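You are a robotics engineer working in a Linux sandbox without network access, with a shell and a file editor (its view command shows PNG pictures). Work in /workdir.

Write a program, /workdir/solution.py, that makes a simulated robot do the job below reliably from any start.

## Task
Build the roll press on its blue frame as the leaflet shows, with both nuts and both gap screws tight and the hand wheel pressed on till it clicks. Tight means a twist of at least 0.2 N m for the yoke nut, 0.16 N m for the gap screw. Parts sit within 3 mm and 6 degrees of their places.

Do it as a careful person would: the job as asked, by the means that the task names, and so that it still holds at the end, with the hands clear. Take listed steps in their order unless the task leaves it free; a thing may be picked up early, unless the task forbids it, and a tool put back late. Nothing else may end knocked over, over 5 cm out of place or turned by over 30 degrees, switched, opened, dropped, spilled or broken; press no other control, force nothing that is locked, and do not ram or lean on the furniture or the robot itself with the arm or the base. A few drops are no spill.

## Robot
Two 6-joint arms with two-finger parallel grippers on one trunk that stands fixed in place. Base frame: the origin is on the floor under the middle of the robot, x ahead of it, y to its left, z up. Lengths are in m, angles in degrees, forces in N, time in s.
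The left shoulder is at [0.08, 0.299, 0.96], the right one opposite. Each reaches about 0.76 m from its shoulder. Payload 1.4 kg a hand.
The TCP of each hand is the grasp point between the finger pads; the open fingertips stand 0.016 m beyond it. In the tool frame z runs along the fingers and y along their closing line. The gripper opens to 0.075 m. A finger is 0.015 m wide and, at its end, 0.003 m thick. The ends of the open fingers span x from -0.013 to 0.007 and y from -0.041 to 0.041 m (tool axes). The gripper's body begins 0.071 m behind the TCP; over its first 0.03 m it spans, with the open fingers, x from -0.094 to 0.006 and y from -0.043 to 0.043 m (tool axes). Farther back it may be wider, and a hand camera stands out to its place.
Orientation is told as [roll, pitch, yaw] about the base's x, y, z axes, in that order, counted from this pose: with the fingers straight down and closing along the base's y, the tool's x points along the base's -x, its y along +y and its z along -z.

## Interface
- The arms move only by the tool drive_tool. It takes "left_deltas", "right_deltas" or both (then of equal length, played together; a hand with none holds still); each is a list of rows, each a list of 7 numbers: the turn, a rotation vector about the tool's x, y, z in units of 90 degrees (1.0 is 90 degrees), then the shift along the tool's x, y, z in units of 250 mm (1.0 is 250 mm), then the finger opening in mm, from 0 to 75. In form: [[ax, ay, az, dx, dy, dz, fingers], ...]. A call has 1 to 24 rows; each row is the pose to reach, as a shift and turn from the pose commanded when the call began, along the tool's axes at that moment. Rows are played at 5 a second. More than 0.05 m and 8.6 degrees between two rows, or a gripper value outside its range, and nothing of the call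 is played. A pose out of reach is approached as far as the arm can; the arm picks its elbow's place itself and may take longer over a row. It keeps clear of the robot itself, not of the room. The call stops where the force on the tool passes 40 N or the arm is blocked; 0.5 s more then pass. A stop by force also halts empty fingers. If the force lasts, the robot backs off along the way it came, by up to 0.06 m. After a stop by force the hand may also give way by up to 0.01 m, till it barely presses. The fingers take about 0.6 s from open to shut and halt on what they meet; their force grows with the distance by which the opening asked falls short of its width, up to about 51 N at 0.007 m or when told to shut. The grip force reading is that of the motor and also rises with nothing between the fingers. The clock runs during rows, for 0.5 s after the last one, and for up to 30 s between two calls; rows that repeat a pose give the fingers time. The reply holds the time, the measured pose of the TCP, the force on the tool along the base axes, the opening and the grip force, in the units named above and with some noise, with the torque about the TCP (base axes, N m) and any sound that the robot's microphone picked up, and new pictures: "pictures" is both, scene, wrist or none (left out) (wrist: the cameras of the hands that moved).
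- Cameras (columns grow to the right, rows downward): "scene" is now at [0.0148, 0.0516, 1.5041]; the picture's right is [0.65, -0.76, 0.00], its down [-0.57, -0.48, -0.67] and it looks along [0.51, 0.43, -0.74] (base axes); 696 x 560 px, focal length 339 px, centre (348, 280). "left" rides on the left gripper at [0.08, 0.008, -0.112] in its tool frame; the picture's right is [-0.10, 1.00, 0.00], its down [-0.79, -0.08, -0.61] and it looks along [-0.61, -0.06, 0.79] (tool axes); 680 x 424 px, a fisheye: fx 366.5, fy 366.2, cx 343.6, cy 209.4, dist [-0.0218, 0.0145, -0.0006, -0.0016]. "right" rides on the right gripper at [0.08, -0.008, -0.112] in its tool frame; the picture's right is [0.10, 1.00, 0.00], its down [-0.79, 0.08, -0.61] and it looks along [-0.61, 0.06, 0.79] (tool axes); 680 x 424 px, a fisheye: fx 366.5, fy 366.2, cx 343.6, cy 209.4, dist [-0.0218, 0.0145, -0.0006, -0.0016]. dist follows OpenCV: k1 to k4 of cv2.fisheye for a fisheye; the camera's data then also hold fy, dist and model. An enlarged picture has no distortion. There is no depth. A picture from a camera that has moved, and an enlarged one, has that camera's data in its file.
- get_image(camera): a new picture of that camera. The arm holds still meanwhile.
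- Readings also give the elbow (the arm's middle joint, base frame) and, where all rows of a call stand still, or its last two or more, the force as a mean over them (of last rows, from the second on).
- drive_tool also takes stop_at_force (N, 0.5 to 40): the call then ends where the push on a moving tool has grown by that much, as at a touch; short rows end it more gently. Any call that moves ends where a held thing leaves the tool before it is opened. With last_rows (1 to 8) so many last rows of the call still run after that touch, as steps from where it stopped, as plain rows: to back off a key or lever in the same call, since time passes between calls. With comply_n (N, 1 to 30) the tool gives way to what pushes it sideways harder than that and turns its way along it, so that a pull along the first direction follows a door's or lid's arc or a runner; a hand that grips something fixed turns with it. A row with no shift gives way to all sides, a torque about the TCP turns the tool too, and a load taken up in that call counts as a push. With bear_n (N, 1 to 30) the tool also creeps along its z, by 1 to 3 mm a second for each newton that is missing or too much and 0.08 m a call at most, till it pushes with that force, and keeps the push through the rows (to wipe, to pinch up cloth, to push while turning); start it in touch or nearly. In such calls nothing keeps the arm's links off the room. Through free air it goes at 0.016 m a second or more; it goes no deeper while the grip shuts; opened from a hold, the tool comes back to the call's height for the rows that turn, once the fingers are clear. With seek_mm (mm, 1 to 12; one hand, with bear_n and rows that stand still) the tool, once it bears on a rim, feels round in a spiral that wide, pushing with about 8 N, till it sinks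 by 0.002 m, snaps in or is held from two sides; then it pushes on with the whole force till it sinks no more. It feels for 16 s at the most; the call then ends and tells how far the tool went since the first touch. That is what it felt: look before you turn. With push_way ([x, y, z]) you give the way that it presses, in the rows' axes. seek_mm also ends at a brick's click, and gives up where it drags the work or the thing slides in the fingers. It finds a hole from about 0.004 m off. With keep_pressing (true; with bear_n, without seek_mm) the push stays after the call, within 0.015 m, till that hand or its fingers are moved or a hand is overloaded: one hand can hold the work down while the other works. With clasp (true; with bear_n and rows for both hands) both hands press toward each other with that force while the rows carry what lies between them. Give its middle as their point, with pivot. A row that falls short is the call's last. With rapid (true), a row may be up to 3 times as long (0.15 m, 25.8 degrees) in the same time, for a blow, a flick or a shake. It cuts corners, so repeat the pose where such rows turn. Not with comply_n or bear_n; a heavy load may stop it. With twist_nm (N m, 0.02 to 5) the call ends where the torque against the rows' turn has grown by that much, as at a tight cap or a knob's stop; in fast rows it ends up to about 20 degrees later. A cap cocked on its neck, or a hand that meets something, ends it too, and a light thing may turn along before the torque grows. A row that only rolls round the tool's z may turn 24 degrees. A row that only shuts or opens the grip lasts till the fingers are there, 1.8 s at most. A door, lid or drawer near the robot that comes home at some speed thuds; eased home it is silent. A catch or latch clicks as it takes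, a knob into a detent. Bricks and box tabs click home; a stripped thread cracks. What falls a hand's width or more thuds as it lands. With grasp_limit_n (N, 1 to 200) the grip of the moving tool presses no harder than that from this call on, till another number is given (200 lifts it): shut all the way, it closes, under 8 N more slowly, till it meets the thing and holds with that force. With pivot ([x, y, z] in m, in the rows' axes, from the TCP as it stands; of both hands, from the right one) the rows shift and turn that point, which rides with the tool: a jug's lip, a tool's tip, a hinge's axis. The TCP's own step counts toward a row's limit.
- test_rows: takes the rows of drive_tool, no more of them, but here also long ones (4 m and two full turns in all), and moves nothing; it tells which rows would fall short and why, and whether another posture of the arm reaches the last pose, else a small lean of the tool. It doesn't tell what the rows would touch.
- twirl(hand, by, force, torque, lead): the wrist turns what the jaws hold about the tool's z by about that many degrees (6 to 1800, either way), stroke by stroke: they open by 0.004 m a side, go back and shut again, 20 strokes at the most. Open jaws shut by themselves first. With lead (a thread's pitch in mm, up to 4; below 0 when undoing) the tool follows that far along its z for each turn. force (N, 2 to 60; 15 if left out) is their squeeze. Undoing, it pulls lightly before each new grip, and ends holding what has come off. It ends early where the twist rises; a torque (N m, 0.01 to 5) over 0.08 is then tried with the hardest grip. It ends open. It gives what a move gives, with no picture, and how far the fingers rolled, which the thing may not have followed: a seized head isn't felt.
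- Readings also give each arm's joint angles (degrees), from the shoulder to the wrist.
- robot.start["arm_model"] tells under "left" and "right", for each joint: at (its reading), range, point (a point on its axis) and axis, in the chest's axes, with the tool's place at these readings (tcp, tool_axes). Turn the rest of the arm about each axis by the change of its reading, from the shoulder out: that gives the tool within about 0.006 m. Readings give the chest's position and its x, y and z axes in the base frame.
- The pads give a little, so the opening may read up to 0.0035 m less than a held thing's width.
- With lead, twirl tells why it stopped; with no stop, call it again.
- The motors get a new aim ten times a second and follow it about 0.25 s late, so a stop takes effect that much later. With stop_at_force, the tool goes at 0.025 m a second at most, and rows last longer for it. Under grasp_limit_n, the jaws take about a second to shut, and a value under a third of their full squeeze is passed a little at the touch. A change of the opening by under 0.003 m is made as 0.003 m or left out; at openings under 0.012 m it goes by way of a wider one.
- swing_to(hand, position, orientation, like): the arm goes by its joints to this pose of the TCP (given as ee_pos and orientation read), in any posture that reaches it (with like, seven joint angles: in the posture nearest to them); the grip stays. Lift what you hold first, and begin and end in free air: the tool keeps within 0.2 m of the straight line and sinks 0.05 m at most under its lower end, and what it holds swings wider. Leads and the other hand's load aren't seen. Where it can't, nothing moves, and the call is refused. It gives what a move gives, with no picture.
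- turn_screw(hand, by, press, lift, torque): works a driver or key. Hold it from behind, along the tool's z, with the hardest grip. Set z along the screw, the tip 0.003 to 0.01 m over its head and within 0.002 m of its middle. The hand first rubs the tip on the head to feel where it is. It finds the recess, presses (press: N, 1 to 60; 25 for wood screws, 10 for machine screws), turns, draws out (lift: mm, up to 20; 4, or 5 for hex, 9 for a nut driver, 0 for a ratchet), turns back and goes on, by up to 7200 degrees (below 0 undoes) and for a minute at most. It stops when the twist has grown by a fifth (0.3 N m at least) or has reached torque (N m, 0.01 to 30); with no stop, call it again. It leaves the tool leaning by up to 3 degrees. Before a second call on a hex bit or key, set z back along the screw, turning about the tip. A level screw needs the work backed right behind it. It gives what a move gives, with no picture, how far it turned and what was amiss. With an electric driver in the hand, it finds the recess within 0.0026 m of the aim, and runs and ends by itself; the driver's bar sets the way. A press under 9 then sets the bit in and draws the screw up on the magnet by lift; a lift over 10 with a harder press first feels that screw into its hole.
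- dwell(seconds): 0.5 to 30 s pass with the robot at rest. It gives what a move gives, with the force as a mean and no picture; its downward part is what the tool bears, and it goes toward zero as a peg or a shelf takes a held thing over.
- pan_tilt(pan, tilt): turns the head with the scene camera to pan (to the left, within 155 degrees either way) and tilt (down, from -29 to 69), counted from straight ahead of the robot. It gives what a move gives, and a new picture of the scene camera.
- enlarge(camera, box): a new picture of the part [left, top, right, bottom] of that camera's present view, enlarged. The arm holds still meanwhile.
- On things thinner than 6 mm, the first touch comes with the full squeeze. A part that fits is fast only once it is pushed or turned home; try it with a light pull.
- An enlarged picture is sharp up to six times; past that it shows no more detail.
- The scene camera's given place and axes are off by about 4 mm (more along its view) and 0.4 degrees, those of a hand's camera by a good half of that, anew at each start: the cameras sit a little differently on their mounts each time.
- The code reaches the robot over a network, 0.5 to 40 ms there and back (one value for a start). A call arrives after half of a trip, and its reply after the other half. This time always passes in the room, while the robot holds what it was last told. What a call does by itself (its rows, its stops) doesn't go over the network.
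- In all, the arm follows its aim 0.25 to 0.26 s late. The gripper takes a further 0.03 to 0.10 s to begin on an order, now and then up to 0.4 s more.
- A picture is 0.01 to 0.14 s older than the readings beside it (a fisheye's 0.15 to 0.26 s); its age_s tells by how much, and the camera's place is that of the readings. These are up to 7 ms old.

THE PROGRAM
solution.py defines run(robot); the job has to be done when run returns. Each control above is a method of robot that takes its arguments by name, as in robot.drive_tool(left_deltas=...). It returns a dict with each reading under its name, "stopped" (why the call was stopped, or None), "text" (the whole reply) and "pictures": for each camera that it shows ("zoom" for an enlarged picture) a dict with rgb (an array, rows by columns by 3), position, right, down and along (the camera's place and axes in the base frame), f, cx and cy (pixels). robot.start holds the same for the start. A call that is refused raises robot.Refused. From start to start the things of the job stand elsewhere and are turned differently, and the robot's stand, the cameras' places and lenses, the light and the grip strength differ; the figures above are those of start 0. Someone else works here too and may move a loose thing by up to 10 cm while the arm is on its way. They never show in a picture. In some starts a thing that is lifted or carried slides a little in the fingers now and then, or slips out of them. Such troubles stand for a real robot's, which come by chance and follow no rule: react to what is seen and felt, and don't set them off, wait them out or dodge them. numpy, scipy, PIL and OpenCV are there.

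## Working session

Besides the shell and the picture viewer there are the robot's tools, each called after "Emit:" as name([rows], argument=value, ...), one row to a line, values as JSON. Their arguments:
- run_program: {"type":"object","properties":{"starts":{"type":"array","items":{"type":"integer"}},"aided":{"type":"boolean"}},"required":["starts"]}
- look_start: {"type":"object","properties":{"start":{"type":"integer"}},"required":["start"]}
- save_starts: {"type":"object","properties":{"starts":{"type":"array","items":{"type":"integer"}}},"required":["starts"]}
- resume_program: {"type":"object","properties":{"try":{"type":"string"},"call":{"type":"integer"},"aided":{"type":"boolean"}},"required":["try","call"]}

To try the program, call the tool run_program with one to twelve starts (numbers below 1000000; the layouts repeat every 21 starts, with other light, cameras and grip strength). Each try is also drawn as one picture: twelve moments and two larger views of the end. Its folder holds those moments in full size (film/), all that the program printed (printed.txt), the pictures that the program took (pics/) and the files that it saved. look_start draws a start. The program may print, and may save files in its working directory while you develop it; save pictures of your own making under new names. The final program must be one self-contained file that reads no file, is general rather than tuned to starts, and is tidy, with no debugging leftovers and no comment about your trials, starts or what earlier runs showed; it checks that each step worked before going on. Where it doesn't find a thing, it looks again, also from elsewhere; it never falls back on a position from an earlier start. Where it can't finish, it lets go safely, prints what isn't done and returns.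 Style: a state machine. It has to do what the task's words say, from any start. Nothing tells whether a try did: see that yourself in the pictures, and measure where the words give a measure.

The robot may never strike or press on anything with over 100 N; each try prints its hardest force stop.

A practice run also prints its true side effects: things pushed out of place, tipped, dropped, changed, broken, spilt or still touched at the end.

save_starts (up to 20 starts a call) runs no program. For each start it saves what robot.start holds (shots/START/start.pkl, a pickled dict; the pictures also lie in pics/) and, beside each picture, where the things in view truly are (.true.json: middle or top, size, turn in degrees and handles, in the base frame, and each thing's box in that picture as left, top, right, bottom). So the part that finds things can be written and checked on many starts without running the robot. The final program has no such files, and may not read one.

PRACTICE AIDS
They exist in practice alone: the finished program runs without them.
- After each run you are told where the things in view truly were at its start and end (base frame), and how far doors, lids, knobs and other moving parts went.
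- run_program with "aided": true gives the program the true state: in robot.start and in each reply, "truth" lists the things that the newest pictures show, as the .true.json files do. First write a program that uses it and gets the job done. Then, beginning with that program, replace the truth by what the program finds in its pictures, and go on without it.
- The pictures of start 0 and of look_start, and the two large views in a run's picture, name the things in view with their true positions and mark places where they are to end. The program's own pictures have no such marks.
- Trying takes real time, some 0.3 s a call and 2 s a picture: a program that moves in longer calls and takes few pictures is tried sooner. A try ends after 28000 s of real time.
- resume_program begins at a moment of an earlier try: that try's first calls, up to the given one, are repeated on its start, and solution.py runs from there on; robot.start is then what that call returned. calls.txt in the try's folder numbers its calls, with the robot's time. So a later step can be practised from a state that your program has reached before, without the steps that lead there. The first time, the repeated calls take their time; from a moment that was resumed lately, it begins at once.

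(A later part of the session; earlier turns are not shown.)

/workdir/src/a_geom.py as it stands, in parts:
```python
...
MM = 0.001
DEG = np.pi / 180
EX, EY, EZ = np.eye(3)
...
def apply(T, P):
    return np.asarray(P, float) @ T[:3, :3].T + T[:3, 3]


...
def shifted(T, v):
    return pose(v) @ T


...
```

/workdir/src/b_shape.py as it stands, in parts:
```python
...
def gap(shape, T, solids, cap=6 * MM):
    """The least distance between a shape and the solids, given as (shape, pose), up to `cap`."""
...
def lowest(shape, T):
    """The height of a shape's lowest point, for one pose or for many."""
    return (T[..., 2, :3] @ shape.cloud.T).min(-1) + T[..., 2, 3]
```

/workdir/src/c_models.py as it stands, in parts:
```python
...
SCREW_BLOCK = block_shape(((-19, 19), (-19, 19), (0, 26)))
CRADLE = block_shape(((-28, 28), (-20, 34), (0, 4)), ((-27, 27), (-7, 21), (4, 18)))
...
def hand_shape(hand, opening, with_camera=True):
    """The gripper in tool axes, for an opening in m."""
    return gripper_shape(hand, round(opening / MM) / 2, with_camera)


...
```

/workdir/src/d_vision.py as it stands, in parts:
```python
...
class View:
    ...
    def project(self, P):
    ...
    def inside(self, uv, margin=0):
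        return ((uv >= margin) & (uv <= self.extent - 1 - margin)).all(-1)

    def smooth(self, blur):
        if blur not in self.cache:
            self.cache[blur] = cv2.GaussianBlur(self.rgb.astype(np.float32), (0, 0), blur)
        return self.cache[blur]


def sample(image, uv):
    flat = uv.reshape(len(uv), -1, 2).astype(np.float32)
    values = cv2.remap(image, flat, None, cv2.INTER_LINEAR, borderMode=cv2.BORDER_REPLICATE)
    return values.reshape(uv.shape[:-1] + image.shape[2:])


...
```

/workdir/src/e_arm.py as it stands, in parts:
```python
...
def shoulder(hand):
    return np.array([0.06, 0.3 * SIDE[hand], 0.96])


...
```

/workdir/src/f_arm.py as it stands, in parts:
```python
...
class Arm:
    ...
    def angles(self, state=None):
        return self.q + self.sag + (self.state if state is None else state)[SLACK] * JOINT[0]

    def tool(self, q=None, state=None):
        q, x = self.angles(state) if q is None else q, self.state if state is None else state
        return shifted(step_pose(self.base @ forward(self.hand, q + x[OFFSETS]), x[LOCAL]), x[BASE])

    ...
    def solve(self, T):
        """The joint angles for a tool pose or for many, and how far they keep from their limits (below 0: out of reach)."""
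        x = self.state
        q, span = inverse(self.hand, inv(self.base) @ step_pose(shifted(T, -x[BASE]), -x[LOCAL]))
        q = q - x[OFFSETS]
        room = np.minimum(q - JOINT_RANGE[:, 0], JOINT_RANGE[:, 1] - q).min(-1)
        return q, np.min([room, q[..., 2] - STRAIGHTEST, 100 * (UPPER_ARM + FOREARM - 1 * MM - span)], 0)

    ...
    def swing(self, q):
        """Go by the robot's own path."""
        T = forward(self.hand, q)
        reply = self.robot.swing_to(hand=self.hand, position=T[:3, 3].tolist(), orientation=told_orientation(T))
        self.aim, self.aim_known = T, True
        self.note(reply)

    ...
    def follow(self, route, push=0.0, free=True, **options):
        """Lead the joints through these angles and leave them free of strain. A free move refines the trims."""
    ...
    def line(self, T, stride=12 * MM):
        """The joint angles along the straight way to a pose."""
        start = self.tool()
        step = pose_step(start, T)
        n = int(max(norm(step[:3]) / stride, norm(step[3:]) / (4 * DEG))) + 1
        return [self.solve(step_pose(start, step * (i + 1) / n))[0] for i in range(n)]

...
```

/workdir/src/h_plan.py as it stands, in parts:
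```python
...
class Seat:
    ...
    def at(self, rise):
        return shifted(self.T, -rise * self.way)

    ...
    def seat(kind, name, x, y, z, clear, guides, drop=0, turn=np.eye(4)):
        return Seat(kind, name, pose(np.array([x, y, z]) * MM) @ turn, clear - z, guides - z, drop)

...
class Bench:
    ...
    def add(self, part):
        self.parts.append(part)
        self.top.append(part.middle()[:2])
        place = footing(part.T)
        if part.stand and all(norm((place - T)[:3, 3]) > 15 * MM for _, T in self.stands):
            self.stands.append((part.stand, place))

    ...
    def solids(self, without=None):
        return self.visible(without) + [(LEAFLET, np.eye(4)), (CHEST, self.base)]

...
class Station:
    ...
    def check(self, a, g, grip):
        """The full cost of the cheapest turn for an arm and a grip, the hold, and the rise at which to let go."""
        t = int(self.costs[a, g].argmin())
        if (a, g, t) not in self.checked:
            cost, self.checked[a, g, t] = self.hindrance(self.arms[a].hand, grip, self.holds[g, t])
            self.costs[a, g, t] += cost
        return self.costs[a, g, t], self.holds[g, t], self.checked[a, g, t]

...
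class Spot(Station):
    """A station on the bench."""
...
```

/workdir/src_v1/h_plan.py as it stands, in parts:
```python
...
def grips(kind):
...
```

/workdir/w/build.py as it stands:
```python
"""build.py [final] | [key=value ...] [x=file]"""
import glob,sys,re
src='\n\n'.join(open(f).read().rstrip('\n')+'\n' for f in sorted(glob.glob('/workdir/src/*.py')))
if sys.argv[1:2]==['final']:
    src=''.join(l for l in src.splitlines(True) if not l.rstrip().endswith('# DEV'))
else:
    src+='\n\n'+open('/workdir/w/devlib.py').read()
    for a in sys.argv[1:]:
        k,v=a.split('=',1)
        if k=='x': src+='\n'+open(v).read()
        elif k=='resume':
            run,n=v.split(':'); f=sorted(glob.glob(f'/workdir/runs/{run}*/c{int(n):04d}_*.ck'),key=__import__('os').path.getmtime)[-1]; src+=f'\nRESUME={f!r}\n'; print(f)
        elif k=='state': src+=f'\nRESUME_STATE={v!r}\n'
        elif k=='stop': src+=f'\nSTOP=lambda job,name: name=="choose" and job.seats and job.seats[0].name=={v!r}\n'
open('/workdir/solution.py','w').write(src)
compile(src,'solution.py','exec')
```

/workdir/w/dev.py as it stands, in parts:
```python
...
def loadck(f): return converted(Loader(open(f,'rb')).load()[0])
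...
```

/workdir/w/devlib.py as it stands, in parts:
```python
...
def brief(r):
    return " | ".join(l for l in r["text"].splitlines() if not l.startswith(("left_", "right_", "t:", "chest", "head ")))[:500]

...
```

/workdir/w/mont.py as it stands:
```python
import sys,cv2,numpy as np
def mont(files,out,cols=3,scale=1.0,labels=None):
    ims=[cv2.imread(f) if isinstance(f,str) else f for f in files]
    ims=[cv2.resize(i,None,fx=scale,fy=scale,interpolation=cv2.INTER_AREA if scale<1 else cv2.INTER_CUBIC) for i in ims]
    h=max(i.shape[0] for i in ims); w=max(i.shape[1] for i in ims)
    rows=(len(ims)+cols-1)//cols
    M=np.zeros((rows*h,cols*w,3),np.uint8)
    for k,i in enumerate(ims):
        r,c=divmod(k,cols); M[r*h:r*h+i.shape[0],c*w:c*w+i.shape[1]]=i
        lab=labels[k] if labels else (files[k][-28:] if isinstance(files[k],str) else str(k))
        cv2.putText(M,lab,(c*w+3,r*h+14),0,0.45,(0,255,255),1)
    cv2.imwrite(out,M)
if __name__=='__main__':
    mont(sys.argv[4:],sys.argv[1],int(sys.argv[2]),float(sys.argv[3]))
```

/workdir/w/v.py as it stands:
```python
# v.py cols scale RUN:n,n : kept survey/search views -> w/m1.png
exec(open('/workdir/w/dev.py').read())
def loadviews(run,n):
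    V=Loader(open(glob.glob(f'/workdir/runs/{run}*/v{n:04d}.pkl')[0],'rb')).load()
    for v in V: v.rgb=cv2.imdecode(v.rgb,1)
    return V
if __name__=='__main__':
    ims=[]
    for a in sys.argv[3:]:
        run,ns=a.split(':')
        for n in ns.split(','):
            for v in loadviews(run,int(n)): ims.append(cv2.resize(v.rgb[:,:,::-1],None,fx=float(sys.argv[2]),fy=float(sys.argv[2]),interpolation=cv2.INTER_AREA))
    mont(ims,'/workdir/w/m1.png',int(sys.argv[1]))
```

```bash
cd /workdir && cat > w/t74.py <<'EOF'
exec(open('/workdir/w/dev.py').read())
job=loadck('runs/043_start227/c0887_choose.ck'); seat=job.seats[0]; kind=seat.kind; a=job.arms[1]
sol=job.bench.solids()
for g,grip in enumerate(kind.grips):
    if abs(grip.pad[0]-2.3*MM)<1e-6:
        tilt=round(np.degrees(np.arccos(-grip.T[2,2])))
        if tilt in (48,50,51,52,53):
            print(tilt,[round(gap(hand_shape(a.hand,grip.loose),seat.at(r*MM)@grip.T,sol)/MM,1) for r in (0,3,5,7.5,10,14,19.5,25,31.5,43.5,50)])
T=seat.at(7.5*MM)@kind.grips[g-3].T
print([(i,round(gap(hand_shape(a.hand,grip.loose),T,[s])/MM,1)) for i,s in enumerate(sol)])
EOF
python3 w/t74.py; grep -hE 'plan rear' runs/043_*/notes.txt runs/038_*/notes.txt | cut -c1-150; sed -n '/^def hand_shape/,$p' src/c_models.py; sed -n '/^def gripper_shape/,/^def hand_shape/p' src/c_models.py; grep -n -A12 'def table_shape' src/c_models.py; grep -n -A12 'def add_yoke' src/c_models.py
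```

```text
48 [np.float64(-0.6), np.float64(0.3), np.float64(0.5), np.float64(0.7), np.float64(0.8), np.float64(1.3), np.float64(2.1), np.float64(1.4), np.float64(1.4), np.float64(4.5), 6.0]
50 [np.float64(-2.1), np.float64(-0.6), np.float64(-0.0), np.float64(0.5), np.float64(0.8), np.float64(1.2), np.float64(2.5), np.float64(0.3), np.float64(0.3), np.float64(3.0), np.float64(5.8)]
51 [np.float64(-3.0), np.float64(-1.6), np.float64(-0.7), np.float64(0.5), np.float64(0.7), np.float64(1.4), np.float64(2.5), np.float64(0.9), np.float64(-0.2), np.float64(2.0), np.float64(5.1)]
52 [np.float64(-4.0), np.float64(-2.6), np.float64(-1.4), np.float64(0.2), np.float64(0.7), np.float64(1.5), np.float64(2.3), np.float64(0.9), np.float64(-0.6), np.float64(1.0), np.float64(4.2)]
53 [np.float64(-5.1), np.float64(-3.7), np.float64(-2.0), np.float64(-0.8), np.float64(0.1), np.float64(1.6), np.float64(2.5), np.float64(0.5), np.float64(-0.8), np.float64(0.4), np.float64(3.7)]
[(0, np.float64(-11.7)), (1, 6.0), (2, np.float64(-1.8)), (3, 6.0), (4, 6.0), (5, 6.0), (6, 6.0), (7, 6.0), (8, 6.0), (9, 6.0), (10, 6.0), (11, 6.0), (12, 6.0), (13, 6.0), (14, 6.0), (15, 6.0), (16, 6.0), (17, 6.0), (18, 6.0), (19, 6.0), (20, 6.0), (21, 6.0), (22, 6.0), (23, 6.0)]
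[830 1909s] plan rear feed table rear  (9.6, [('r', 216)], 18) [ 0.69 -0.36 -0.63] [ 0.78  0.   -0.63] 6.429
[939 2049s] plan rear feed table spare (16.5, [('r', 30), ('l', 216)], 40) [ 0.72  0.27 -0.64] [ 0.77  0.   -0.64] 0.0
[960 2084s] plan rear feed table rear  (9.6, [('l', 216)], 33) [ 0.78  0.   -0.63] [ 0.78  0.   -0.63] 6.429
[940 2087s] plan rear feed table spare (11.4, [('r', 28), ('l', 211)], 27) [ 0.59 -0.27 -0.77] [ 0.64  0.   -0.77] 0.0
[958 2118s] plan rear feed table rear  (6.1, [('l', 211)], 20) [ 0.72  0.   -0.69] [ 0.72  0.   -0.69] 0.0
[898 2106s] plan rear feed table rear  (10.1, [('r', 216)], 19) [ 0.75  0.2  -0.63] [ 0.78  0.   -0.63] 6.429
[949 2137s] plan rear feed table rear  (8.4, [('r', 215)], 18) [ 0.74  0.18 -0.64] [ 0.77  0.   -0.64] 4.286
[823 1898s] plan rear feed table spare (13.6, [('r', 29), ('l', 214)], 38) [ 0.7  -0.08 -0.71] [ 0.71  0.   -0.71] 0.0
[842 1930s] plan rear feed table rear  (7.7, [('l', 214)], 29) [ 0.75  0.   -0.66] [ 0.75  0.   -0.66] 3.214
[879 1916s] plan rear feed table rear  (9.9, [('r', 216)], 19) [ 0.77 -0.07 -0.63] [ 0.78  0.   -0.63] 6.429
[829 1669s] plan rear feed table rear  (4.8, [('l', 201)], 47) [ 0.59 -0.01 -0.81] [ 0.59  0.   -0.81] 0.0
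[692 1316s] plan rear feed table rear  (10.6, [('r', 216)], 19) [ 0.77 -0.12 -0.63] [ 0.78  0.   -0.63] 6.429
[747 1434s] plan rear feed table spare (14.2, [('r', 28), ('l', 215)], 38) [ 0.64  0.02 -0.77] [ 0.64  0.   -0.77] 0.0
[764 1464s] plan rear feed table rear  (8.7, [('l', 215)], 29) [ 0.77  0.   -0.64] [ 0.77  0.   -0.64] 4.286
[757 1450s] plan rear feed table spare (13.9, [('r', 25), ('l', 216)], 30) [ 0.37 -0.21 -0.91] [ 0.42  0.   -0.91] 0.0
[773 1478s] plan rear feed table rear  (9.5, [('l', 216)], 34) [ 0.78  0.   -0.63] [ 0.78  0.   -0.63] 6.429
[814 1545s] plan rear feed table rear  (9.7, [('l', 215)], 38) [ 0.77  0.   -0.64] [ 0.77  0.   -0.64] 4.286
[849 1594s] plan rear feed table rear  (11.0, [('l', 216)], 40) [ 0.78  0.   -0.63] [ 0.78  0.   -0.63] 6.429
[887 1662s] plan rear feed table rear  (10.2, [('r', 216)], 21) [ 0.78 -0.02 -0.63] [ 0.78  0.   -0.63] 6.429
[955 1748s] plan rear feed table spare (13.4, [('r', 12), ('l', 214)], 41) [ 0.48  0.05 -0.88] [-0.17  0.62 -0.77] 0.0
[976 1786s] plan rear feed table rear  (8.1, [('l', 214)], 37) [ 0.2  -0.73 -0.66] [ 0.75  0.   -0.66] 3.214
[1020 1853s] plan rear feed table rear  (8.2, [('l', 215)], 24) [ 0.77  0.   -0.64] [ 0.77  0.   -0.64] 4.286
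[742 1449s] plan rear feed table spare (15.1, [('r', 64), ('l', 214)], 44) [ 0.76 -0.11 -0.64] [ 0.    0.77 -0.64] 0.0
[758 1470s] plan rear feed table spare (15.5, [('r', 31), ('l', 214)], 44) [ 0.81 -0.12 -0.57] [ 0.    0.82 -0.57] 0.0
[783 1517s] plan rear feed table rear  (8.2, [('l', 214)], 34) [-0.   -0.75 -0.66] [ 0.75  0.   -0.66] 3.214
[819 1583s] plan rear feed table rear  (8.2, [('l', 215)], 26) [-0.   -0.77 -0.64] [ 0.77  0.   -0.64] 4.286
def hand_shape(hand, opening, with_camera=True):
    """The gripper in tool axes, for an opening in m."""
    return gripper_shape(hand, round(opening / MM) / 2, with_camera)


@lru_cache(maxsize=None)
def gripper_shape(hand, h, with_camera):
    s = Shape(3.0)
    for i in (-1, 1):
        cuts = [[(x, i * (h + y), z) for x, y in ((x0, y0), (x1, y0), (x1, y1), (x0, y1))] for z, x0, x1, y0, y1 in FINGER]
        for a, b in zip(cuts, cuts[1:]):
            s.hull(a, b, "black", edges=False)
    s.box((-95, 6.8), (-44, 44), (-88, -62), "black", edges=False)
    s.box((-93, -15), (-29, 29), (-150, -88), "black", edges=False)
    s.box((-82, -6), (-38, 38), (-215, -150), "black", edges=False)
    if with_camera:
        y = 7.5 * SIDE[hand]
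        s.box((-15, 75), (y - 5, y + 5), (-129, -119), "black", edges=False)
        s.prism(polygon(4, 16, (83, -124)), y - 12, y + 12, "black", edges=False, axes=(0, 2, 1))
    return s.done()
def gripper_shape(hand, h, with_camera):
    s = Shape(3.0)
    for i in (-1, 1):
        cuts = [[(x, i * (h + y), z) for x, y in ((x0, y0), (x1, y0), (x1, y1), (x0, y1))] for z, x0, x1, y0, y1 in FINGER]
        for a, b in zip(cuts, cuts[1:]):
            s.hull(a, b, "black", edges=False)
    s.box((-95, 6.8), (-44, 44), (-88, -62), "black", edges=False)
    s.box((-93, -15), (-29, 29), (-150, -88), "black", edges=False)
    s.box((-82, -6), (-38, 38), (-215, -150), "black", edges=False)
    if with_camera:
        y = 7.5 * SIDE[hand]
        s.box((-15, 75), (y - 5, y + 5), (-129, -119), "black", edges=False)
        s.prism(polygon(4, 16, (83, -124)), y - 12, y + 12, "black", edges=False, axes=(0, 2, 1))
    return s.done()
103:def table_shape():
104-    s = Shape(1.5)
105-    s.box((-10, 10), (-20, 20), (0, 27.8), "white", 0.1)
106-    s.box((-20.9, 20.9), (-27, 27), (27.8, 30.8), "white", 0.2)
107-    for y in mirrored(24, 27):
108-        s.box((-20.9, 20.9), y, (30.8, 36.8), "white", 0.2)
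109-    return s.done()
110-
111-
112-def wheel_shape():
113-    s = Shape(1.5)
114-    s.star((0, 0, 0), EY, 14, 31.2, 3, 14, "black")
115-    s.rod((0, 14, 0), EY, HUB_END - 14, 12, "black")
79:def add_yoke(s, z):
80-    x, c = 35.9, 3.1
81-    for a, b in mirrored(54, 78):
82-        outline = [(-x, a + c), (c - x, a), (x - c, a), (x, a + c), (x, b - c), (x - c, b), (c - x, b), (-x, b - c)]
83-        s.prism(outline, z, z + YOKE_HIGH, "yellow", 0.8)
84-    s.box((-12.2, 12.2), (-54, 54), (z, z + YOKE_HIGH), "yellow", 0.8)
85-    return s
86-
87-
88-def nut_shape():
89-    s = Shape(0.8)
90-    s.rod((0, 0, 0), EZ, 6, 7.6, "bronze", (0.4, 0))
91-    s.rod((0, 0, 6), EZ, NUT_HIGH - 6, 11.6, "bronze")
```

```bash
cd /workdir && cat > w/x60.py <<'EOF'
def EXPERIMENT(job):
    arm=job.hands[1]
    texts=[]
    real=job.robot.r.drive_tool
    def spy(**k):
        r=real(**k); texts.append(brief(r)); return r
    job.robot.r.drive_tool=spy
    for trial,(j3,up) in enumerate([(34.7,25),(34.7,25),(34.7,30),(32,25),(30,25),(34.7,40),(34.7,25),(36,25)]):
        q0=np.array([-20,55,j3,40,117.3,33.0])*DEG
        arm.swing(q0+np.array([0,-10,25,-10,0,0])*DEG)
        arm.follow(np.linspace(arm.angles(),q0,6)[1:])
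        route=arm.line(shifted(arm.tool(),up*MM*EZ))
        arm.follow(route)
        print(trial,(np.array(route)[:,2]/DEG).round(1),'got',(arm.q/DEG)[1:4].round(1),arm.force.round(0),texts[-1][:260])
        goal=q0+np.array([-30,-20,50,-10,0,0])*DEG
        arm.follow(np.linspace(arm.angles(),goal,12)[1:])
        print('    after',((goal-arm.angles())/DEG).round(1))
EOF
python3 w/build.py resume=043_start213:4 x=w/x60.py
```

```text
/workdir/runs/043_start213/c0004_survey.ck
```

Emit:
resume_program(try="043_start213", call=4)

```text
start 213: the program ran to its end; ended at 85 s after 39 calls; force stops 0; side effects: none; picture: runs/044_start213/film.png
truly, at the start (base frame, m): lower roll middle [0.436, 0.344, 0.771], turned -9.0 degrees; long-ended upper roll middle [0.505, 0.322, 0.771], turned -9.0 degrees; press yoke middle [0.701, 0.244, 0.746], turned -97.0 degrees; half bearing middle [0.445, 0.138, 0.749], turned -90.0 degrees; double bearing middle [0.4, -0.058, 0.757], turned -110.0 degrees; half bearing middle [0.454, -0.197, 0.749], turned -65.0 degrees; feed table middle [0.653, -0.219, 0.758], turned -114.0 degrees; half bearing middle [0.43, 0.073, 0.749], turned -85.0 degrees; double bearing middle [0.407, -0.14, 0.757], turned -99.0 degrees; half bearing middle [0.449, -0.259, 0.749], turned -113.0 degrees; feed table middle [0.736, -0.34, 0.758], turned -52.0 degrees; yoke nut middle [0.56, -0.281, 0.749], turned -52.0 degrees; gap screw middle [0.568, -0.349, 0.77], turned -86.0 degrees; yoke nut middle [0.509, -0.273, 0.749], turned -79.0 degrees; gap screw middle [0.572, -0.408, 0.77], turned -86.0 degrees; hand wheel middle [0.564, -0.193, 0.776], turned 20.0 degrees
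truly, at the end (base frame, m): lower roll middle [0.436, 0.344, 0.771], turned -9.0 degrees; long-ended upper roll middle [0.505, 0.322, 0.771], turned -9.0 degrees; press yoke middle [0.701, 0.244, 0.746], turned -97.0 degrees; half bearing middle [0.445, 0.138, 0.749], turned -90.0 degrees; double bearing middle [0.4, -0.058, 0.757], turned -110.0 degrees; half bearing middle [0.454, -0.197, 0.749], turned -65.0 degrees; feed table middle [0.653, -0.219, 0.758], turned -114.0 degrees; half bearing middle [0.43, 0.073, 0.749], turned -85.0 degrees; double bearing middle [0.407, -0.14, 0.757], turned -99.0 degrees; half bearing middle [0.449, -0.259, 0.749], turned -113.0 degrees; feed table middle [0.736, -0.34, 0.758], turned -52.0 degrees; yoke nut middle [0.56, -0.281, 0.749], turned -52.0 degrees; gap screw middle [0.568, -0.349, 0.77], turned -86.0 degrees; yoke nut middle [0.509, -0.273, 0.749], turned -79.0 degrees; gap screw middle [0.572, -0.408, 0.77], turned -86.0 degrees; hand wheel middle [0.564, -0.193, 0.776], turned 20.0 degrees
0 [29.4 21.7 13.8] got [64.2 22.  53.6] [-7.  2. -4.] right joints allow a turn about the tool's z of: [80.0, 0.0]
    after [ 0.4 -0.4  1.6 -0.6 -0.4  0.7]
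1 [31.1 24.9 13.8] got [64.1 21.3 53.7] [-5.  2. -3.] right joints allow a turn about the tool's z of: [80.0, 0.0]
    after [ 0.3 -0.5  1.7  0.4  0.2  0.4]
2 [27.9 13.8 13.8] got [58.5 28.2 50.6] [-10.   4.  -5.] right joints allow a turn about the tool's z of: [80.0, 0.0]
    after [ 0.3 -0.3  1.7  0.  -0.2  0.8]
3 [26.8 13.8 13.8] got [59.8 24.1 50.5] [-10.   4.  -5.] right joints allow a turn about the tool's z of: [80.0, 0.0]
    after [ 0.3 -0.2  1.1  0.5 -0.2  0.4]
4 [22.  13.8 13.8] got [55.8 26.4 45.7] [-7.  2. -4.] right joints allow a turn about the tool's z of: [80.0, 0.0]
    after [ 0.1 -0.5  1.5 -0.2 -0.2  0.4]
5 [27.5 13.8 13.8 13.8] got [57.4 28.1 51.7] [-11.   4.  -5.] right joints allow a turn about the tool's z of: [80.0, 0.0]
    after [ 0.2 -0.7  1.1 -0.2 -0.2  0.5]
6 [29.3 21.1 13.8] got [63.  18.6 53.9] [-2.  1.  0.] right joints allow a turn about the tool's z of: [80.0, 0.0] | stops so far: 1 | stopped in row 7 (right hand): the arm was blocked; the commanded pose is now the measured one
    after [ 0.6 -0.8  1.3 -0.3  0.1  1.1]
7 [30.6 23.6 13.8] got [59.3 26.8 51.4] [-15.   5.  -7.] right joints allow a turn about the tool's z of: [80.0, 0.0] | stops so far: 1
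    after [ 0.4  0.1  0.5  0.3 -0.2  0.9]
```

```bash
cd /workdir && cat > w/t75.py <<'EOF'
exec(open('/workdir/w/dev.py').read())
job=loadck('runs/043_start216/c1064_choose.ck'); seat=job.seats[0]; kind=seat.kind; a=job.arms[1]
p=[p for p in job.bench.parts if p.kind is kind][0]
s=Spot(job.arms,kind,p.T,job.bench.solids(p),kind.holds); sol=job.bench.solids(p)
print('shoulder',apply(a.base,shoulder('right')))
for g,grip in enumerate(kind.grips):
    if np.isfinite(s.costs[1,g].min()):
        t=s.costs[1,g].argmin(); T=p.T@kind.holds[g,t]; sh=hand_shape('right',grip.wide)
        print(g,grip.cost,'z',T[:3,2],'tilt',round(np.degrees(np.arccos(-T[2,2]))),'J3',round(a.solve(T)[0][2]/DEG),'low',round(lowest(sh,T)/MM,1),'gaps',[(i,round(gap(sh,T,[x])/MM,1)) for i,x in enumerate(sol+[(kind.shape,p.T)]) if gap(sh,T,[x])<5.9*MM],s.check(1,g,grip)[0])
print(len(sol)); print([ (np.round(T[:3,3]/MM), x is CRADLE, x is SCREW_BLOCK) for x,T in sol[14:]])
EOF
python3 w/t75.py | sed 's/np.float64//g' | cut -c1-250; grep -n -B1 -A12 '^FINGER' src/c_models.py | head -30; grep -nE 'LEAFLET|CHEST|CRADLE =|SCREW_BLOCK =' src/c_models.py
```

```text
shoulder [-0.53 -0.31  0.23]
32 0 z [ 0.87 -0.03 -0.5 ] tilt 60 J3 42 low 12.3 gaps [(21, (-12.5))] inf
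65 0.3 z [ 0.82 -0.03 -0.57] tilt 55 J3 37 low 22.8 gaps [(21, (-12.5))] inf
66 0.3 z [ 0.87 -0.03 -0.5 ] tilt 60 J3 49 low 13.3 gaps [(21, (-4.2))] inf
121 0.3 z [ 0.87 -0.03 -0.5 ] tilt 60 J3 32 low 13.3 gaps [(21, (-13.1))] inf
144 1 z [ 0.82 -0.03 -0.57] tilt 55 J3 43 low 24.8 gaps [(21, (-7.1))] inf
145 1 z [ 0.87 -0.03 -0.5 ] tilt 60 J3 54 low 15.3 gaps [(21, (-0.0))] inf
146 1 z [ 0.91 -0.03 -0.42] tilt 65 J3 61 low 1.1 gaps [(21, (1.2))] inf
23
[(array([46.,  0., 35.]), False, False), (array([ -33., -327.,    0.]), False, True), (array([ -30., -387.,    0.]), False, True), (array([-68., 212.,   0.]), False, False), (array([-137.,  231.,    0.]), False, False), (array([ -90., -175.,    0.]),
136-# Cross sections of a finger in tool axes: z, x from and to, inner and outer face beyond the half opening.
137:FINGER = [(16, -5, 6.8, 0, 3), (0, -20, 6.8, 0.4, 7.5), (-38, -58, 6.8, 2, 19.5), (-54, -95, 6.8, 3, 25), (-62, -95, 6.8, 3, 25.6)]
138-
139-
140-def hand_shape(hand, opening, with_camera=True):
141-    """The gripper in tool axes, for an opening in m."""
142-    return gripper_shape(hand, round(opening / MM) / 2, with_camera)
143-
144-
145-@lru_cache(maxsize=None)
146-def gripper_shape(hand, h, with_camera):
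147-    s = Shape(3.0)
148-    for i in (-1, 1):
149-        cuts = [[(x, i * (h + y), z) for x, y in ((x0, y0), (x1, y0), (x1, y1), (x0, y1))] for z, x0, x1, y0, y1 in FINGER]
131:SCREW_BLOCK = block_shape(((-19, 19), (-19, 19), (0, 26)))
132:CRADLE = block_shape(((-28, 28), (-20, 34), (0, 4)), ((-27, 27), (-7, 21), (4, 18)))
133:LEAFLET = block_shape(((160, 320), (-200, 290), (0, 280)))  # the room that it may take up behind the frame
134:CHEST = block_shape(((-175, 175), (-435, 435), (840, 905)))  # in the robot's base frame
```

```bash
cd /workdir && cat > w/t76.py <<'EOF'
exec(open('/workdir/w/v.py').read().split("if __name__")[0])
ims=[];labs=[]
runs=sorted(glob.glob('runs/038_*')+glob.glob('runs/043_*'),key=lambda r:int(r[-3:])%21)
seen=set()
for r in runs:
    lay=int(r[-3:])%21
    if lay in seen: continue
    seen.add(lay)
    f=sorted(glob.glob(r+'/v*.pkl'))[0]; V=loadviews(r[5:],int(f[-8:-4]))
    xs,ys=np.arange(0.33,0.08,-0.001),np.arange(0.40,-0.40,-0.001)
    G=np.stack(np.broadcast_arrays(xs[:,None],ys,0.0),-1); im=np.zeros(G.shape,np.float32)
    for v in V[4:]:
        uv=v.project(G); ok=v.inside(uv,3); im[ok]=sample(v.smooth(0.7),uv)[ok]
    im=np.ascontiguousarray(im[:,:,::-1].astype(np.uint8))
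    cv2.rectangle(im,(400-290,0),(400+200,330-160),(0,0,255),1)
    ims.append(im);labs.append(f'{lay} {r[-3:]}')
mont(ims,'w/m1.png',3,0.7,labs)
EOF
python3 w/t76.py
```

```text
(no output)
```

View /workdir/w/m1.png

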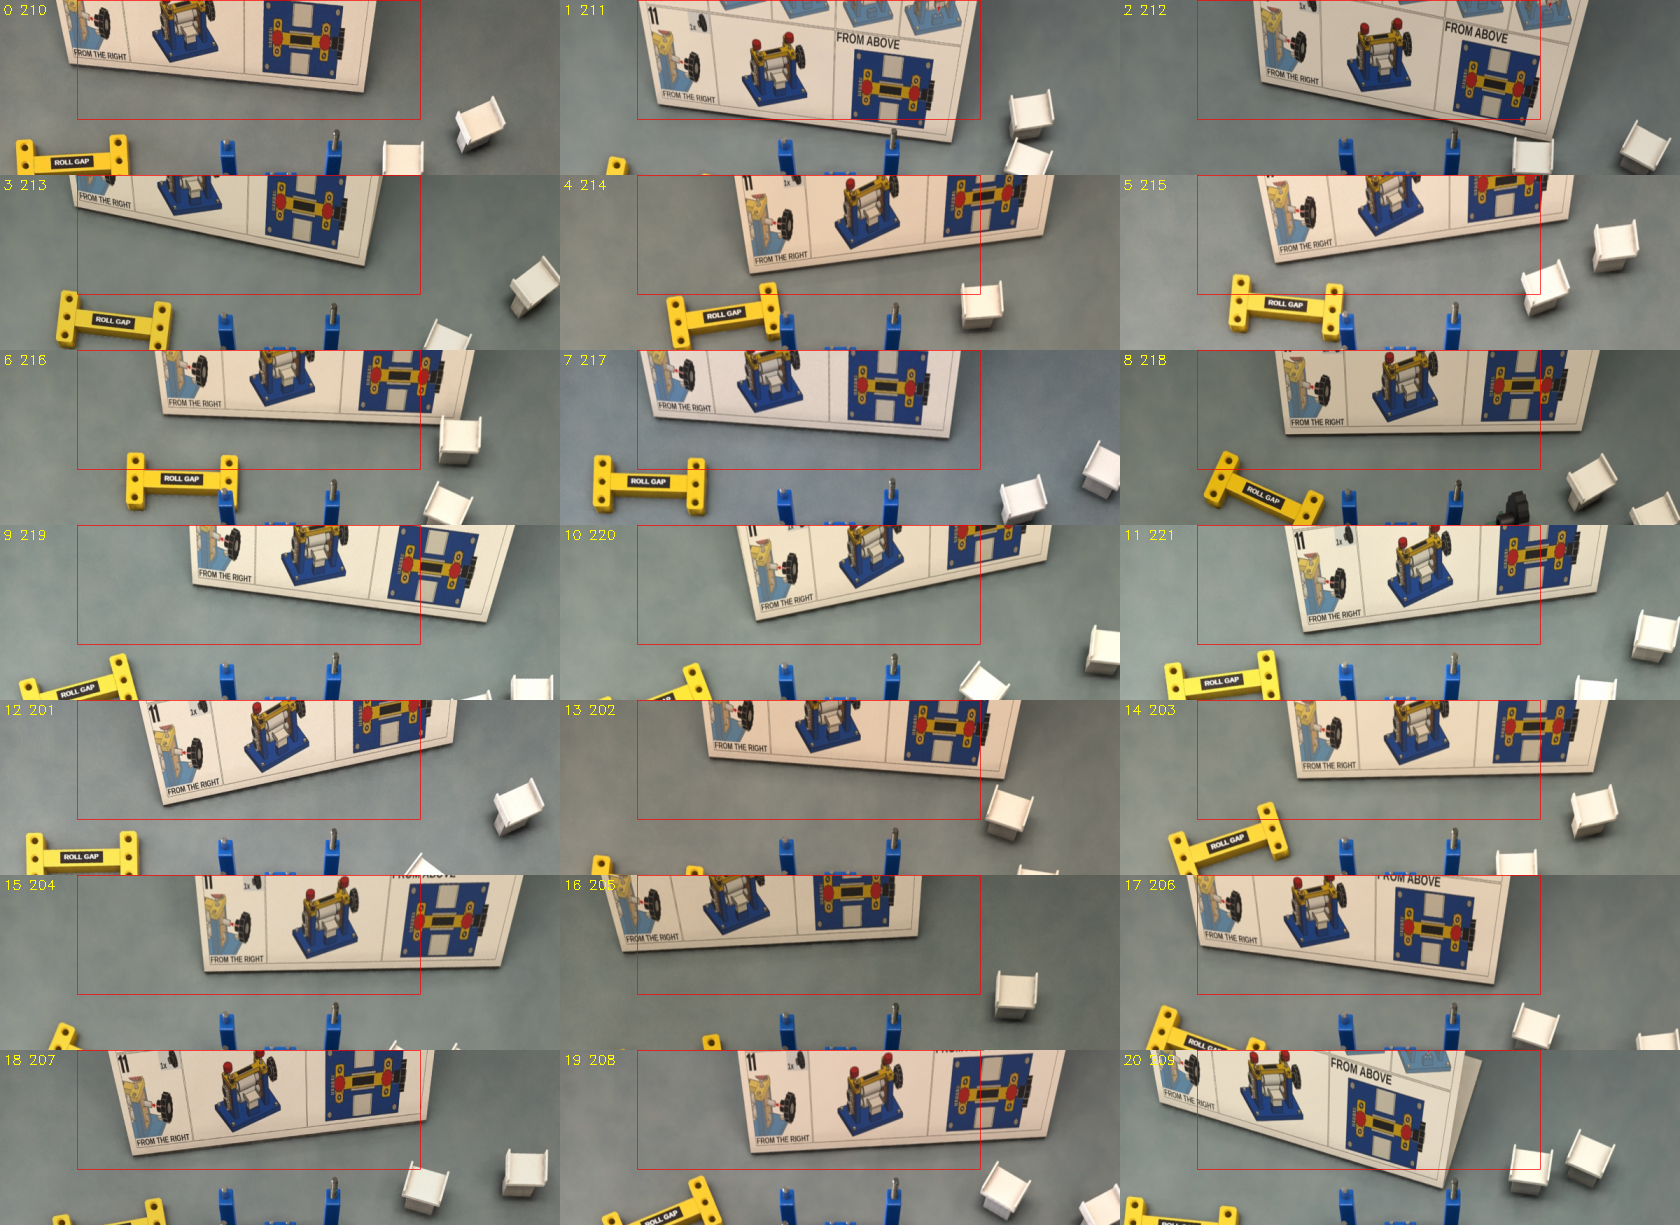

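```bash
cd /workdir && cat src/d_vision.py; sed -n 1,75p src/b_shape.py; sed -n 120,134p src/c_models.py
```

```text
# ---------------------------------------------------------------- pictures

class View:
    """A picture with its camera; `T` is the camera's pose in whatever frame the caller works in."""

    def __init__(self, picture, T=None):
        self.rgb = np.ascontiguousarray(picture["rgb"])
        axes = np.array([picture[k] for k in ("right", "down", "along")], float).T
        self.told = pose(picture["position"], Rotation.from_matrix(axes).as_matrix())
        self.T = self.told if T is None else T
        self.f = np.array([picture["f"], picture.get("fy", picture["f"])], float)
        self.centre = np.array([picture["cx"], picture["cy"]], float) - 0.5
        self.dist = picture.get("dist")
        self.extent = np.array(self.rgb.shape[1::-1])
        self.cache = {}

    def at(self, T):
        other = View.__new__(View)
        other.__dict__.update(self.__dict__, T=T)
        return other

    def project(self, P):
        C = apply(inv(self.T), P)
        if self.dist is None:
            return C[..., :2] / np.maximum(C[..., 2:], 1e-3) * self.f + self.centre
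        r = np.maximum(np.linalg.norm(C[..., :2], axis=-1, keepdims=True), 1e-9)
        a = np.arctan2(r, C[..., 2:])
        bent = a * np.polyval(np.r_[np.asarray(self.dist)[::-1], 1], np.minimum(a, 1.4) ** 2)
        return C[..., :2] / r * bent * self.f + self.centre

    def rays(self, uv):
        xy = (np.asarray(uv, float) - self.centre) / self.f
        if self.dist is None:
            return unit(np.concatenate([xy, np.ones_like(xy[..., :1])], -1)) @ self.T[:3, :3].T
        bent = np.maximum(np.linalg.norm(xy, axis=-1, keepdims=True), 1e-9)
        a = bent
        for _ in range(5):
            a = bent / np.polyval(np.r_[np.asarray(self.dist)[::-1], 1], a ** 2)
        return np.concatenate([xy / bent * np.sin(a), np.cos(a)], -1) @ self.T[:3, :3].T

    def on_level(self, uv, z):
        d = self.rays(uv)
        return self.T[:3, 3] + d * (z - self.T[2, 3]) / np.minimum(d[..., 2:], -1e-3)

    def inside(self, uv, margin=0):
        return ((uv >= margin) & (uv <= self.extent - 1 - margin)).all(-1)

    def smooth(self, blur):
        if blur not in self.cache:
            self.cache[blur] = cv2.GaussianBlur(self.rgb.astype(np.float32), (0, 0), blur)
        return self.cache[blur]


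def sample(image, uv):
    flat = uv.reshape(len(uv), -1, 2).astype(np.float32)
    values = cv2.remap(image, flat, None, cv2.INTER_LINEAR, borderMode=cv2.BORDER_REPLICATE)
    return values.reshape(uv.shape[:-1] + image.shape[2:])


def ramp(x, low, high):
    return np.clip((x - low) / (high - low), 0, 1)


def likeness(rgb, colour):
    """How much each pixel looks like the named material, from 0 to 1."""
    r, g, b = np.moveaxis(rgb, -1, 0)
    total = r + g + b + 20
    if colour == "blue":
        return ramp((b - 0.65 * r - 0.35 * g) / total, 0.09, 0.17)
    if colour == "bronze":
        return ramp((r - b) / total, 0.09, 0.17) * ramp(g / (r + 5), 0.33, 0.43)
    if colour == "yellow":
        return ramp((g - b) / total, 0.13, 0.23) * ramp((r - g) / total, -0.04, 0.0)
    if colour == "red":
        return ramp((r - 1.7 * g) / total, 0.03, 0.13) * ramp((g - b) / total, 0.14, 0.09)
    if colour == "green":
        return ramp((g - 0.75 * r - 0.25 * b) / total, 0.05, 0.1) * ramp((g - b) / total, -0.01, 0.02)
    grey = ramp((np.maximum(np.maximum(r, g), b) - np.minimum(np.minimum(r, g), b)) / total, 0.16, 0.1)
    if colour == "grey":
        return grey
    if colour == "white":
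        return grey * ramp(total, 200, 300)
    if colour == "black":
        return grey * ramp(total, 300, 200)
    return np.ones_like(total)


MODEL_ERROR = 0.15 * MM  # how far the shapes may be from the real things


class Fit:
    """A fitted pose with its information matrix and the share of the outline that the pictures confirm."""

    def __init__(self, T, info, share=0.0, merit=0.0, count=0):
        self.T, self.info, self.share, self.merit, self.count = T, info, share, merit, count


def seen_edges(shape, T, view, blockers):
    """The shape's outline in a picture: points, pixels, outward normals, colours, contour flags."""
    eye = view.T[:3, 3]
    P, along, side, colour, contour, index = shape.outline(apply(inv(T), eye))
    world = apply(T, P)
    uv = view.project(world)
    tangent = view.project(apply(T, P + 1e-4 * along)) - uv
    across = view.project(apply(T, P + 1e-4 * side)) - uv
    keep = view.inside(uv, 4) & (np.linalg.norm(tangent, axis=1) > 0.25 * np.linalg.norm(across, axis=1))
    for other, place, grow in blockers:
        if keep.any():
            back = inv(place)
            keep[keep] = ~other.hides(apply(back, eye), apply(back, world[keep]), grow)
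    normal = unit(tangent[:, ::-1] * [1, -1])
    normal *= np.sign((normal * across).sum(1))[:, None]
    return P[keep], uv[keep], normal[keep], colour[keep], contour[keep], index[keep]


def edge_strength(view, uv, normal, colour, contour, reach):
    """The strength of a fitting edge at steps along each normal, and those steps in pixels."""
    pitch = max(0.5, reach / 12)
    steps = np.arange(-np.ceil(reach / pitch) - 4, np.ceil(reach / pitch) + 5) * pitch
    lanes = np.array([-1.5, 0, 1.5])[:, None, None] * max(1, pitch) * (normal[:, ::-1] * [1, -1])[:, None, None, :]
    where = uv[:, None, None, :] + lanes + steps[:, None] * normal[:, None, None, :]
    profile = sample(view.smooth(0.7 if pitch < 1 else 1.5), where).mean(1)
    change = profile[:, 2:] - profile[:, :-2]
    grey = change.mean(-1, keepdims=True)
    level = profile[:, 1:-1].mean(-1) + 40
    strength = np.sqrt(3 * grey[..., 0] ** 2 + 4 * ((change - grey) ** 2).sum(-1)) / level / min(2 * pitch, 2.0)
    for c in np.unique(colour):
        rows = colour == c
        like = likeness(profile[rows], COLOURS[c])
        strength[rows, 3:-3] *= 0.1 + 0.9 * cv2.blur(like, (3, 1))[:, :-8]
    return strength[:, 3:-3], steps[4:-4]


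def nearest_edges(view, uv, normal, colour, contour, reach):
    """For each point the offset of the likeliest edge along its normal, and a weight for it."""
    strength, steps = edge_strength(view, uv, normal, colour, contour, reach)
    mid = strength[:, 1:-1]
    peak = (mid >= strength[:, :-2]) & (mid > strength[:, 2:])
    merit = np.sqrt(mid) * peak * np.exp(-0.5 * (steps[1:-1] / (0.6 * reach)) ** 2)
    k = merit.argmax(1)
    rows = np.arange(len(k))
    a, b, c = (strength[rows, k + i] for i in range(3))
    offset = steps[k + 1] + (steps[1] - steps[0]) * np.clip(0.5 * (a - c) / np.minimum(a - 2 * b + c, -1e-9), -0.5, 0.5)
    weight = ramp(b, 0.03, 0.16) * peak[rows, k] * np.where(contour, 1.0, 0.25)
    return offset, weight


def pixel_slopes(view, T, P, normal):
    """How the points move along their normals with a step of the pose."""
    uv = view.project(apply(T, P))
    J = np.stack([((view.project(apply(T, P + 1e-5 * e)) - uv) * normal).sum(1) * 1e5 for e in np.eye(3)], 1)
    return np.hstack([J, np.cross(P, J)])


def spread(shift_mm, turn_deg):
    """An information matrix from standard deviations."""
    return np.diag(np.r_[np.broadcast_to(shift_mm, 3) * MM, np.broadcast_to(turn_deg, 3) * DEG] ** -2.0)


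def fit_pose(shape, T0, info0, views, blockers=(), reach=8.0, start=None):
    """Lay the shape's outline on the edges in the views, with the prior pose T0; reach is in pixels."""
    T = T0 if start is None else start
    reaches = [r for r in (32, 20, 13, 8, 5) if r < 0.8 * reach]
    for r in [reach] + reaches + [3.0, 2.5]:
        found = []
        for view in views:
            P, uv, normal, colour, contour, _ = seen_edges(shape, T, view, blockers)
            if len(P):
                offset, weight = nearest_edges(view, uv, normal, colour, contour, r)
                rough = np.hypot(1, MODEL_ERROR * view.f[0] / np.linalg.norm(apply(T, P) - view.T[:3, 3], axis=1))
                found.append((pixel_slopes(view, T, P, normal), offset, weight, contour, rough))
        if not found:
            return Fit(T0, info0)
        J, offset, weight, contour, rough = (np.concatenate(x) for x in zip(*found))
        scale = np.maximum(0.6 * rough, r / 5)
        prior = pose_step(T0, T)
        d = np.zeros(6)
        for k in (2.5, 1.8, 1.3, 1.0, 1.0):
            w = weight / (1 + ((offset - J @ d) / (k * scale)) ** 2) ** 2 / (3 * scale) ** 2
            info = info0 + J.T @ (J * w[:, None])
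            d = np.linalg.solve(info, J.T @ (w * offset) - info0 @ prior)
        T = step_pose(T, d)
    agree = np.minimum(weight * np.where(contour, 1, 4) * 1.5, 1) / (1 + ((offset - J @ d) / rough) ** 4)
    share = agree[contour].sum() / (contour.sum() + 5)
    return Fit(T, info, share, agree.sum() / (len(agree) + 10), int(agree[contour].sum()))


def coarse_maps(view, pitch):
    """The picture shrunk by `pitch`: its colours, and the direction and strength of its edges."""
    if ("coarse", pitch) not in view.cache:
        small = cv2.resize(view.smooth(0.7), None, fx=1 / pitch, fy=1 / pitch, interpolation=cv2.INTER_AREA)
        level = cv2.blur(small.mean(-1), (3, 3))[..., None] + 40
        gx, gy = (cv2.Sobel(small, cv2.CV_32F, i, 1 - i) / level for i in (1, 0))
        doubled = cv2.GaussianBlur(np.dstack([(gx * gx - gy * gy).sum(-1), 2 * (gx * gy).sum(-1)]), (0, 0), 0.7)
        doubled /= np.linalg.norm(doubled, axis=-1, keepdims=True) + 0.15
        colours = np.dstack([likeness(small, colour) for colour in COLOURS])
        view.cache["coarse", pitch] = colours, doubled
    return view.cache["coarse", pitch]


def best_slide(view, things, blockers, reach, pitch, points=90):
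    """The shift of the picture, in pixels, that lays the outlines of (shape, pose) best on its edges."""
    found = [seen_edges(shape, T, view, blockers) for shape, T in things]
    uv, normal, colour, contour = (np.concatenate([f[i] for f in found]) for i in (1, 2, 3, 4))
    if contour.sum() < 12:
        return np.zeros(2), 0.0
    pick = np.flatnonzero(contour)
    pick = pick[np.linspace(0, len(pick) - 1, min(points, len(pick))).astype(int)]
    pitch = max(1.0, round(2 * pitch) / 2)
    uv, normal, colour = (uv[pick] + 0.5) / pitch - 0.5, normal[pick], colour[pick, None]
    colours, doubled = coarse_maps(view, pitch)
    steps = np.arange(-int(reach / pitch), int(reach / pitch) + 1)
    grid = np.stack(np.meshgrid(steps, steps), -1).reshape(-1, 2)

    def cells(offset):
        at = np.rint(uv + offset * normal).astype(int)[:, None] + grid
        return np.clip(at[..., 1], 0, len(colours) - 1), np.clip(at[..., 0], 0, colours.shape[1] - 1)

    wanted = np.c_[normal[:, 0] ** 2 - normal[:, 1] ** 2, 2 * normal[:, 0] * normal[:, 1]]
    edge = np.maximum((doubled[cells(0)] * wanted[:, None]).sum(-1), 0)
    inner, outer = (colours[cells(offset) + (colour,)] for offset in (-1.5, 2))
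    merit = ((0.25 + 0.75 * inner) * edge * 0.7 + 0.3 * inner * (1 - outer)).mean(0)
    merit *= 1 - 0.05 * (grid ** 2).sum(1) / max(1, steps[-1] ** 2)
    return grid[merit.argmax()] * pitch, float(merit.max())


def slid(view, T, point, shift):
    """The pose T swung about the camera so that the point appears shifted by so many pixels."""
    at = np.clip(view.project(point), 0, view.extent)
    return turned(T, view.T[:3, 3], np.cross(view.rays(at), view.rays(at + shift)))


def search_pose(shape, T, info, view, blockers, search=0.0, guesses=()):
    """Fit a shape that may lie up to `search` metres beside the pose T, and nearer or farther as the prior allows.
    The guesses are steps from the best fit to poses that look much like it."""
    def worth(fit):
        step = pose_step(T, fit.T)
        return fit.merit - 0.004 * step @ info @ step

    centre = apply(T, np.vstack([shape.middle, seen_edges(shape, T, view, blockers)[0]]).mean(0))
    ray = centre - view.T[:3, 3]
    scale = view.f[0] / norm(ray)
    fits = [fit_pose(shape, T, info, [view], blockers, 2 * MM * scale)]
    if search > 0:
        along = T[:3, :3].T @ unit(ray)
        step = 1.2 * MM * norm(ray) / shape.size
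        count = int(np.clip(2.5 * np.sqrt(along @ np.linalg.inv(info)[:3, :3] @ along) / step, 0, 2) + 0.5)
        pitch = max(search / 16, 0.5 * MM) * scale
        for depth in np.arange(-count, count + 1) * step:
            start = shifted(T, depth * unit(ray))
            start = slid(view, start, centre, best_slide(view, [(shape, start)], blockers, search * scale, pitch)[0])
            fits.append(fit_pose(shape, T, info, [view], blockers, max(3 * pitch, 0.05 * shape.size * scale), start))
    fit = max(fits, key=worth)
    fit = max([fit] + [fit_pose(shape, T, info, [view], blockers, 2 * MM * scale, fit.T @ guess) for guess in guesses], key=worth)
    replay(shape, T, info, view, blockers, search, fit)  # DEV
    return fit
# ---------------------------------------------------------------- shapes

COLOURS = ["blue", "bronze", "yellow", "red", "white", "black", "green", "steel"]
FREE = -1  # owner of an edge that is kept although it lies on a solid: the rim of a hole


class Shape:
    """A union of convex solids, given in mm, with sample points on their edges."""

    def __init__(self, spacing):
        self.spacing = spacing
        self.solids = []
        self.rows = []
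        self.corners = []
        self.wires = []

    def _count(self, length):
        return max(1, int(length / self.spacing + 0.513))

    def _sample(self, P, T, n1, n2, radius, colour, tube=0, owner=None):
        """Edge points between two faces, or (tube) points on the axis of a cylinder, for one of its sides."""
        n = len(P)
        full = [np.broadcast_to(np.asarray(a, float), (n, 3)) for a in (P, T, n1, n2)]
        tail = [radius, COLOURS.index(colour), tube, len(self.solids) if owner is None else owner]
        self.rows.append(np.hstack(full + [np.broadcast_to(tail, (n, 4))]))

    def edge(self, a, b, n1, n2, radius, colour, owner=None):
        a, b = np.asarray(a, float), np.asarray(b, float)
        length = norm(b - a)
        along = (b - a) / length
        trim = min(0.2 * length, 0.5 + radius)
        n = self._count(length)
        s = trim + (length - 2 * trim) * (np.arange(n) + 0.5) / n
        inward = radius * (n1 + n2) / (1 + n1 @ n2)
        self._sample(a + s[:, None] * along - inward, along, n1, n2, radius, colour, 0, owner)

    def hull(self, low, high, colour, radius=0.0, edges=True):
        """The convex solid between two polygons whose corners correspond."""
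        low, high = np.asarray(low, float), np.asarray(high, float)
        middle = (low.mean(0) + high.mean(0)) / 2
        n = len(low)

        def face(a, b, c):
            normal = unit(np.cross(b - a, c - a))
            return normal if normal @ (a - middle) > 0 else -normal

        caps = [face(*low[:3]), face(*high[:3])]
        sides = [face(low[i], low[(i + 1) % n], high[i]) for i in range(n)]
        for i in range(n if edges else 0):
            j = (i + 1) % n
            self.edge(low[i], low[j], caps[0], sides[i], radius, colour)
            self.edge(high[i], high[j], caps[1], sides[i], radius, colour)
            self.edge(low[i], high[i], sides[i - 1], sides[i], radius, colour)
        normals = np.array(caps + sides)
        corners = np.vstack([low, high])
        self.solids.append((normals, (corners @ normals.T).max(0)))
        self.corners.append(corners)
        self.wires += [*zip(low, high), *zip(corners, np.vstack([np.roll(low, 1, 0), np.roll(high, 1, 0)]))]

    def prism(self, outline, z0, z1, colour, radius=0.0, edges=True, axes=(0, 1, 2)):
        ends = []
        for z in (z0, z1):
            P = np.zeros((len(outline), 3))
            P[:, list(axes)] = np.c_[outline, np.full(len(outline), z)]
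            ends.append(P)
        self.hull(*ends, colour, radius, edges)

    def box(self, x, y, z, colour, radius=0.0, edges=True):
        outline = [(x[0], y[0]), (x[1], y[0]), (x[1], y[1]), (x[0], y[1])]
        self.prism(outline, min(z), max(z), colour, radius, edges)

    def ring(self, centre, axis, r, cap, side, colour, arc=(0, 360), owner=None):
        """A circular edge between faces whose normals are given as (outward, axial)."""
        axis = np.asarray(axis, float)
        u = np.roll(np.abs(axis), 1)
def block_shape(*boxes):
    s = Shape(3.0)
    for box in boxes:
        s.box(*box, "green", edges=False)
    return s.done()


FRAME, YOKED, SHAFT = frame_shape().done(), add_yoke(frame_shape(), POST_TOP).done(), shaft_shape()
# The green stands, about the spot on the bench under the part that they hold.
RACK = block_shape(((-36, 36), (-55, 55), (0, 5)), *[((-36, 36), y, (5, 23)) for y in mirrored(38, 50)],
                   *[(x, y, (23, 35)) for x in mirrored(10, 36) for y in mirrored(38, 50)])
SCREW_BLOCK = block_shape(((-19, 19), (-19, 19), (0, 26)))
CRADLE = block_shape(((-28, 28), (-20, 34), (0, 4)), ((-27, 27), (-7, 21), (4, 18)))
LEAFLET = block_shape(((160, 320), (-200, 290), (0, 280)))  # the room that it may take up behind the frame
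CHEST = block_shape(((-175, 175), (-435, 435), (840, 905)))  # in the robot's base frame
```

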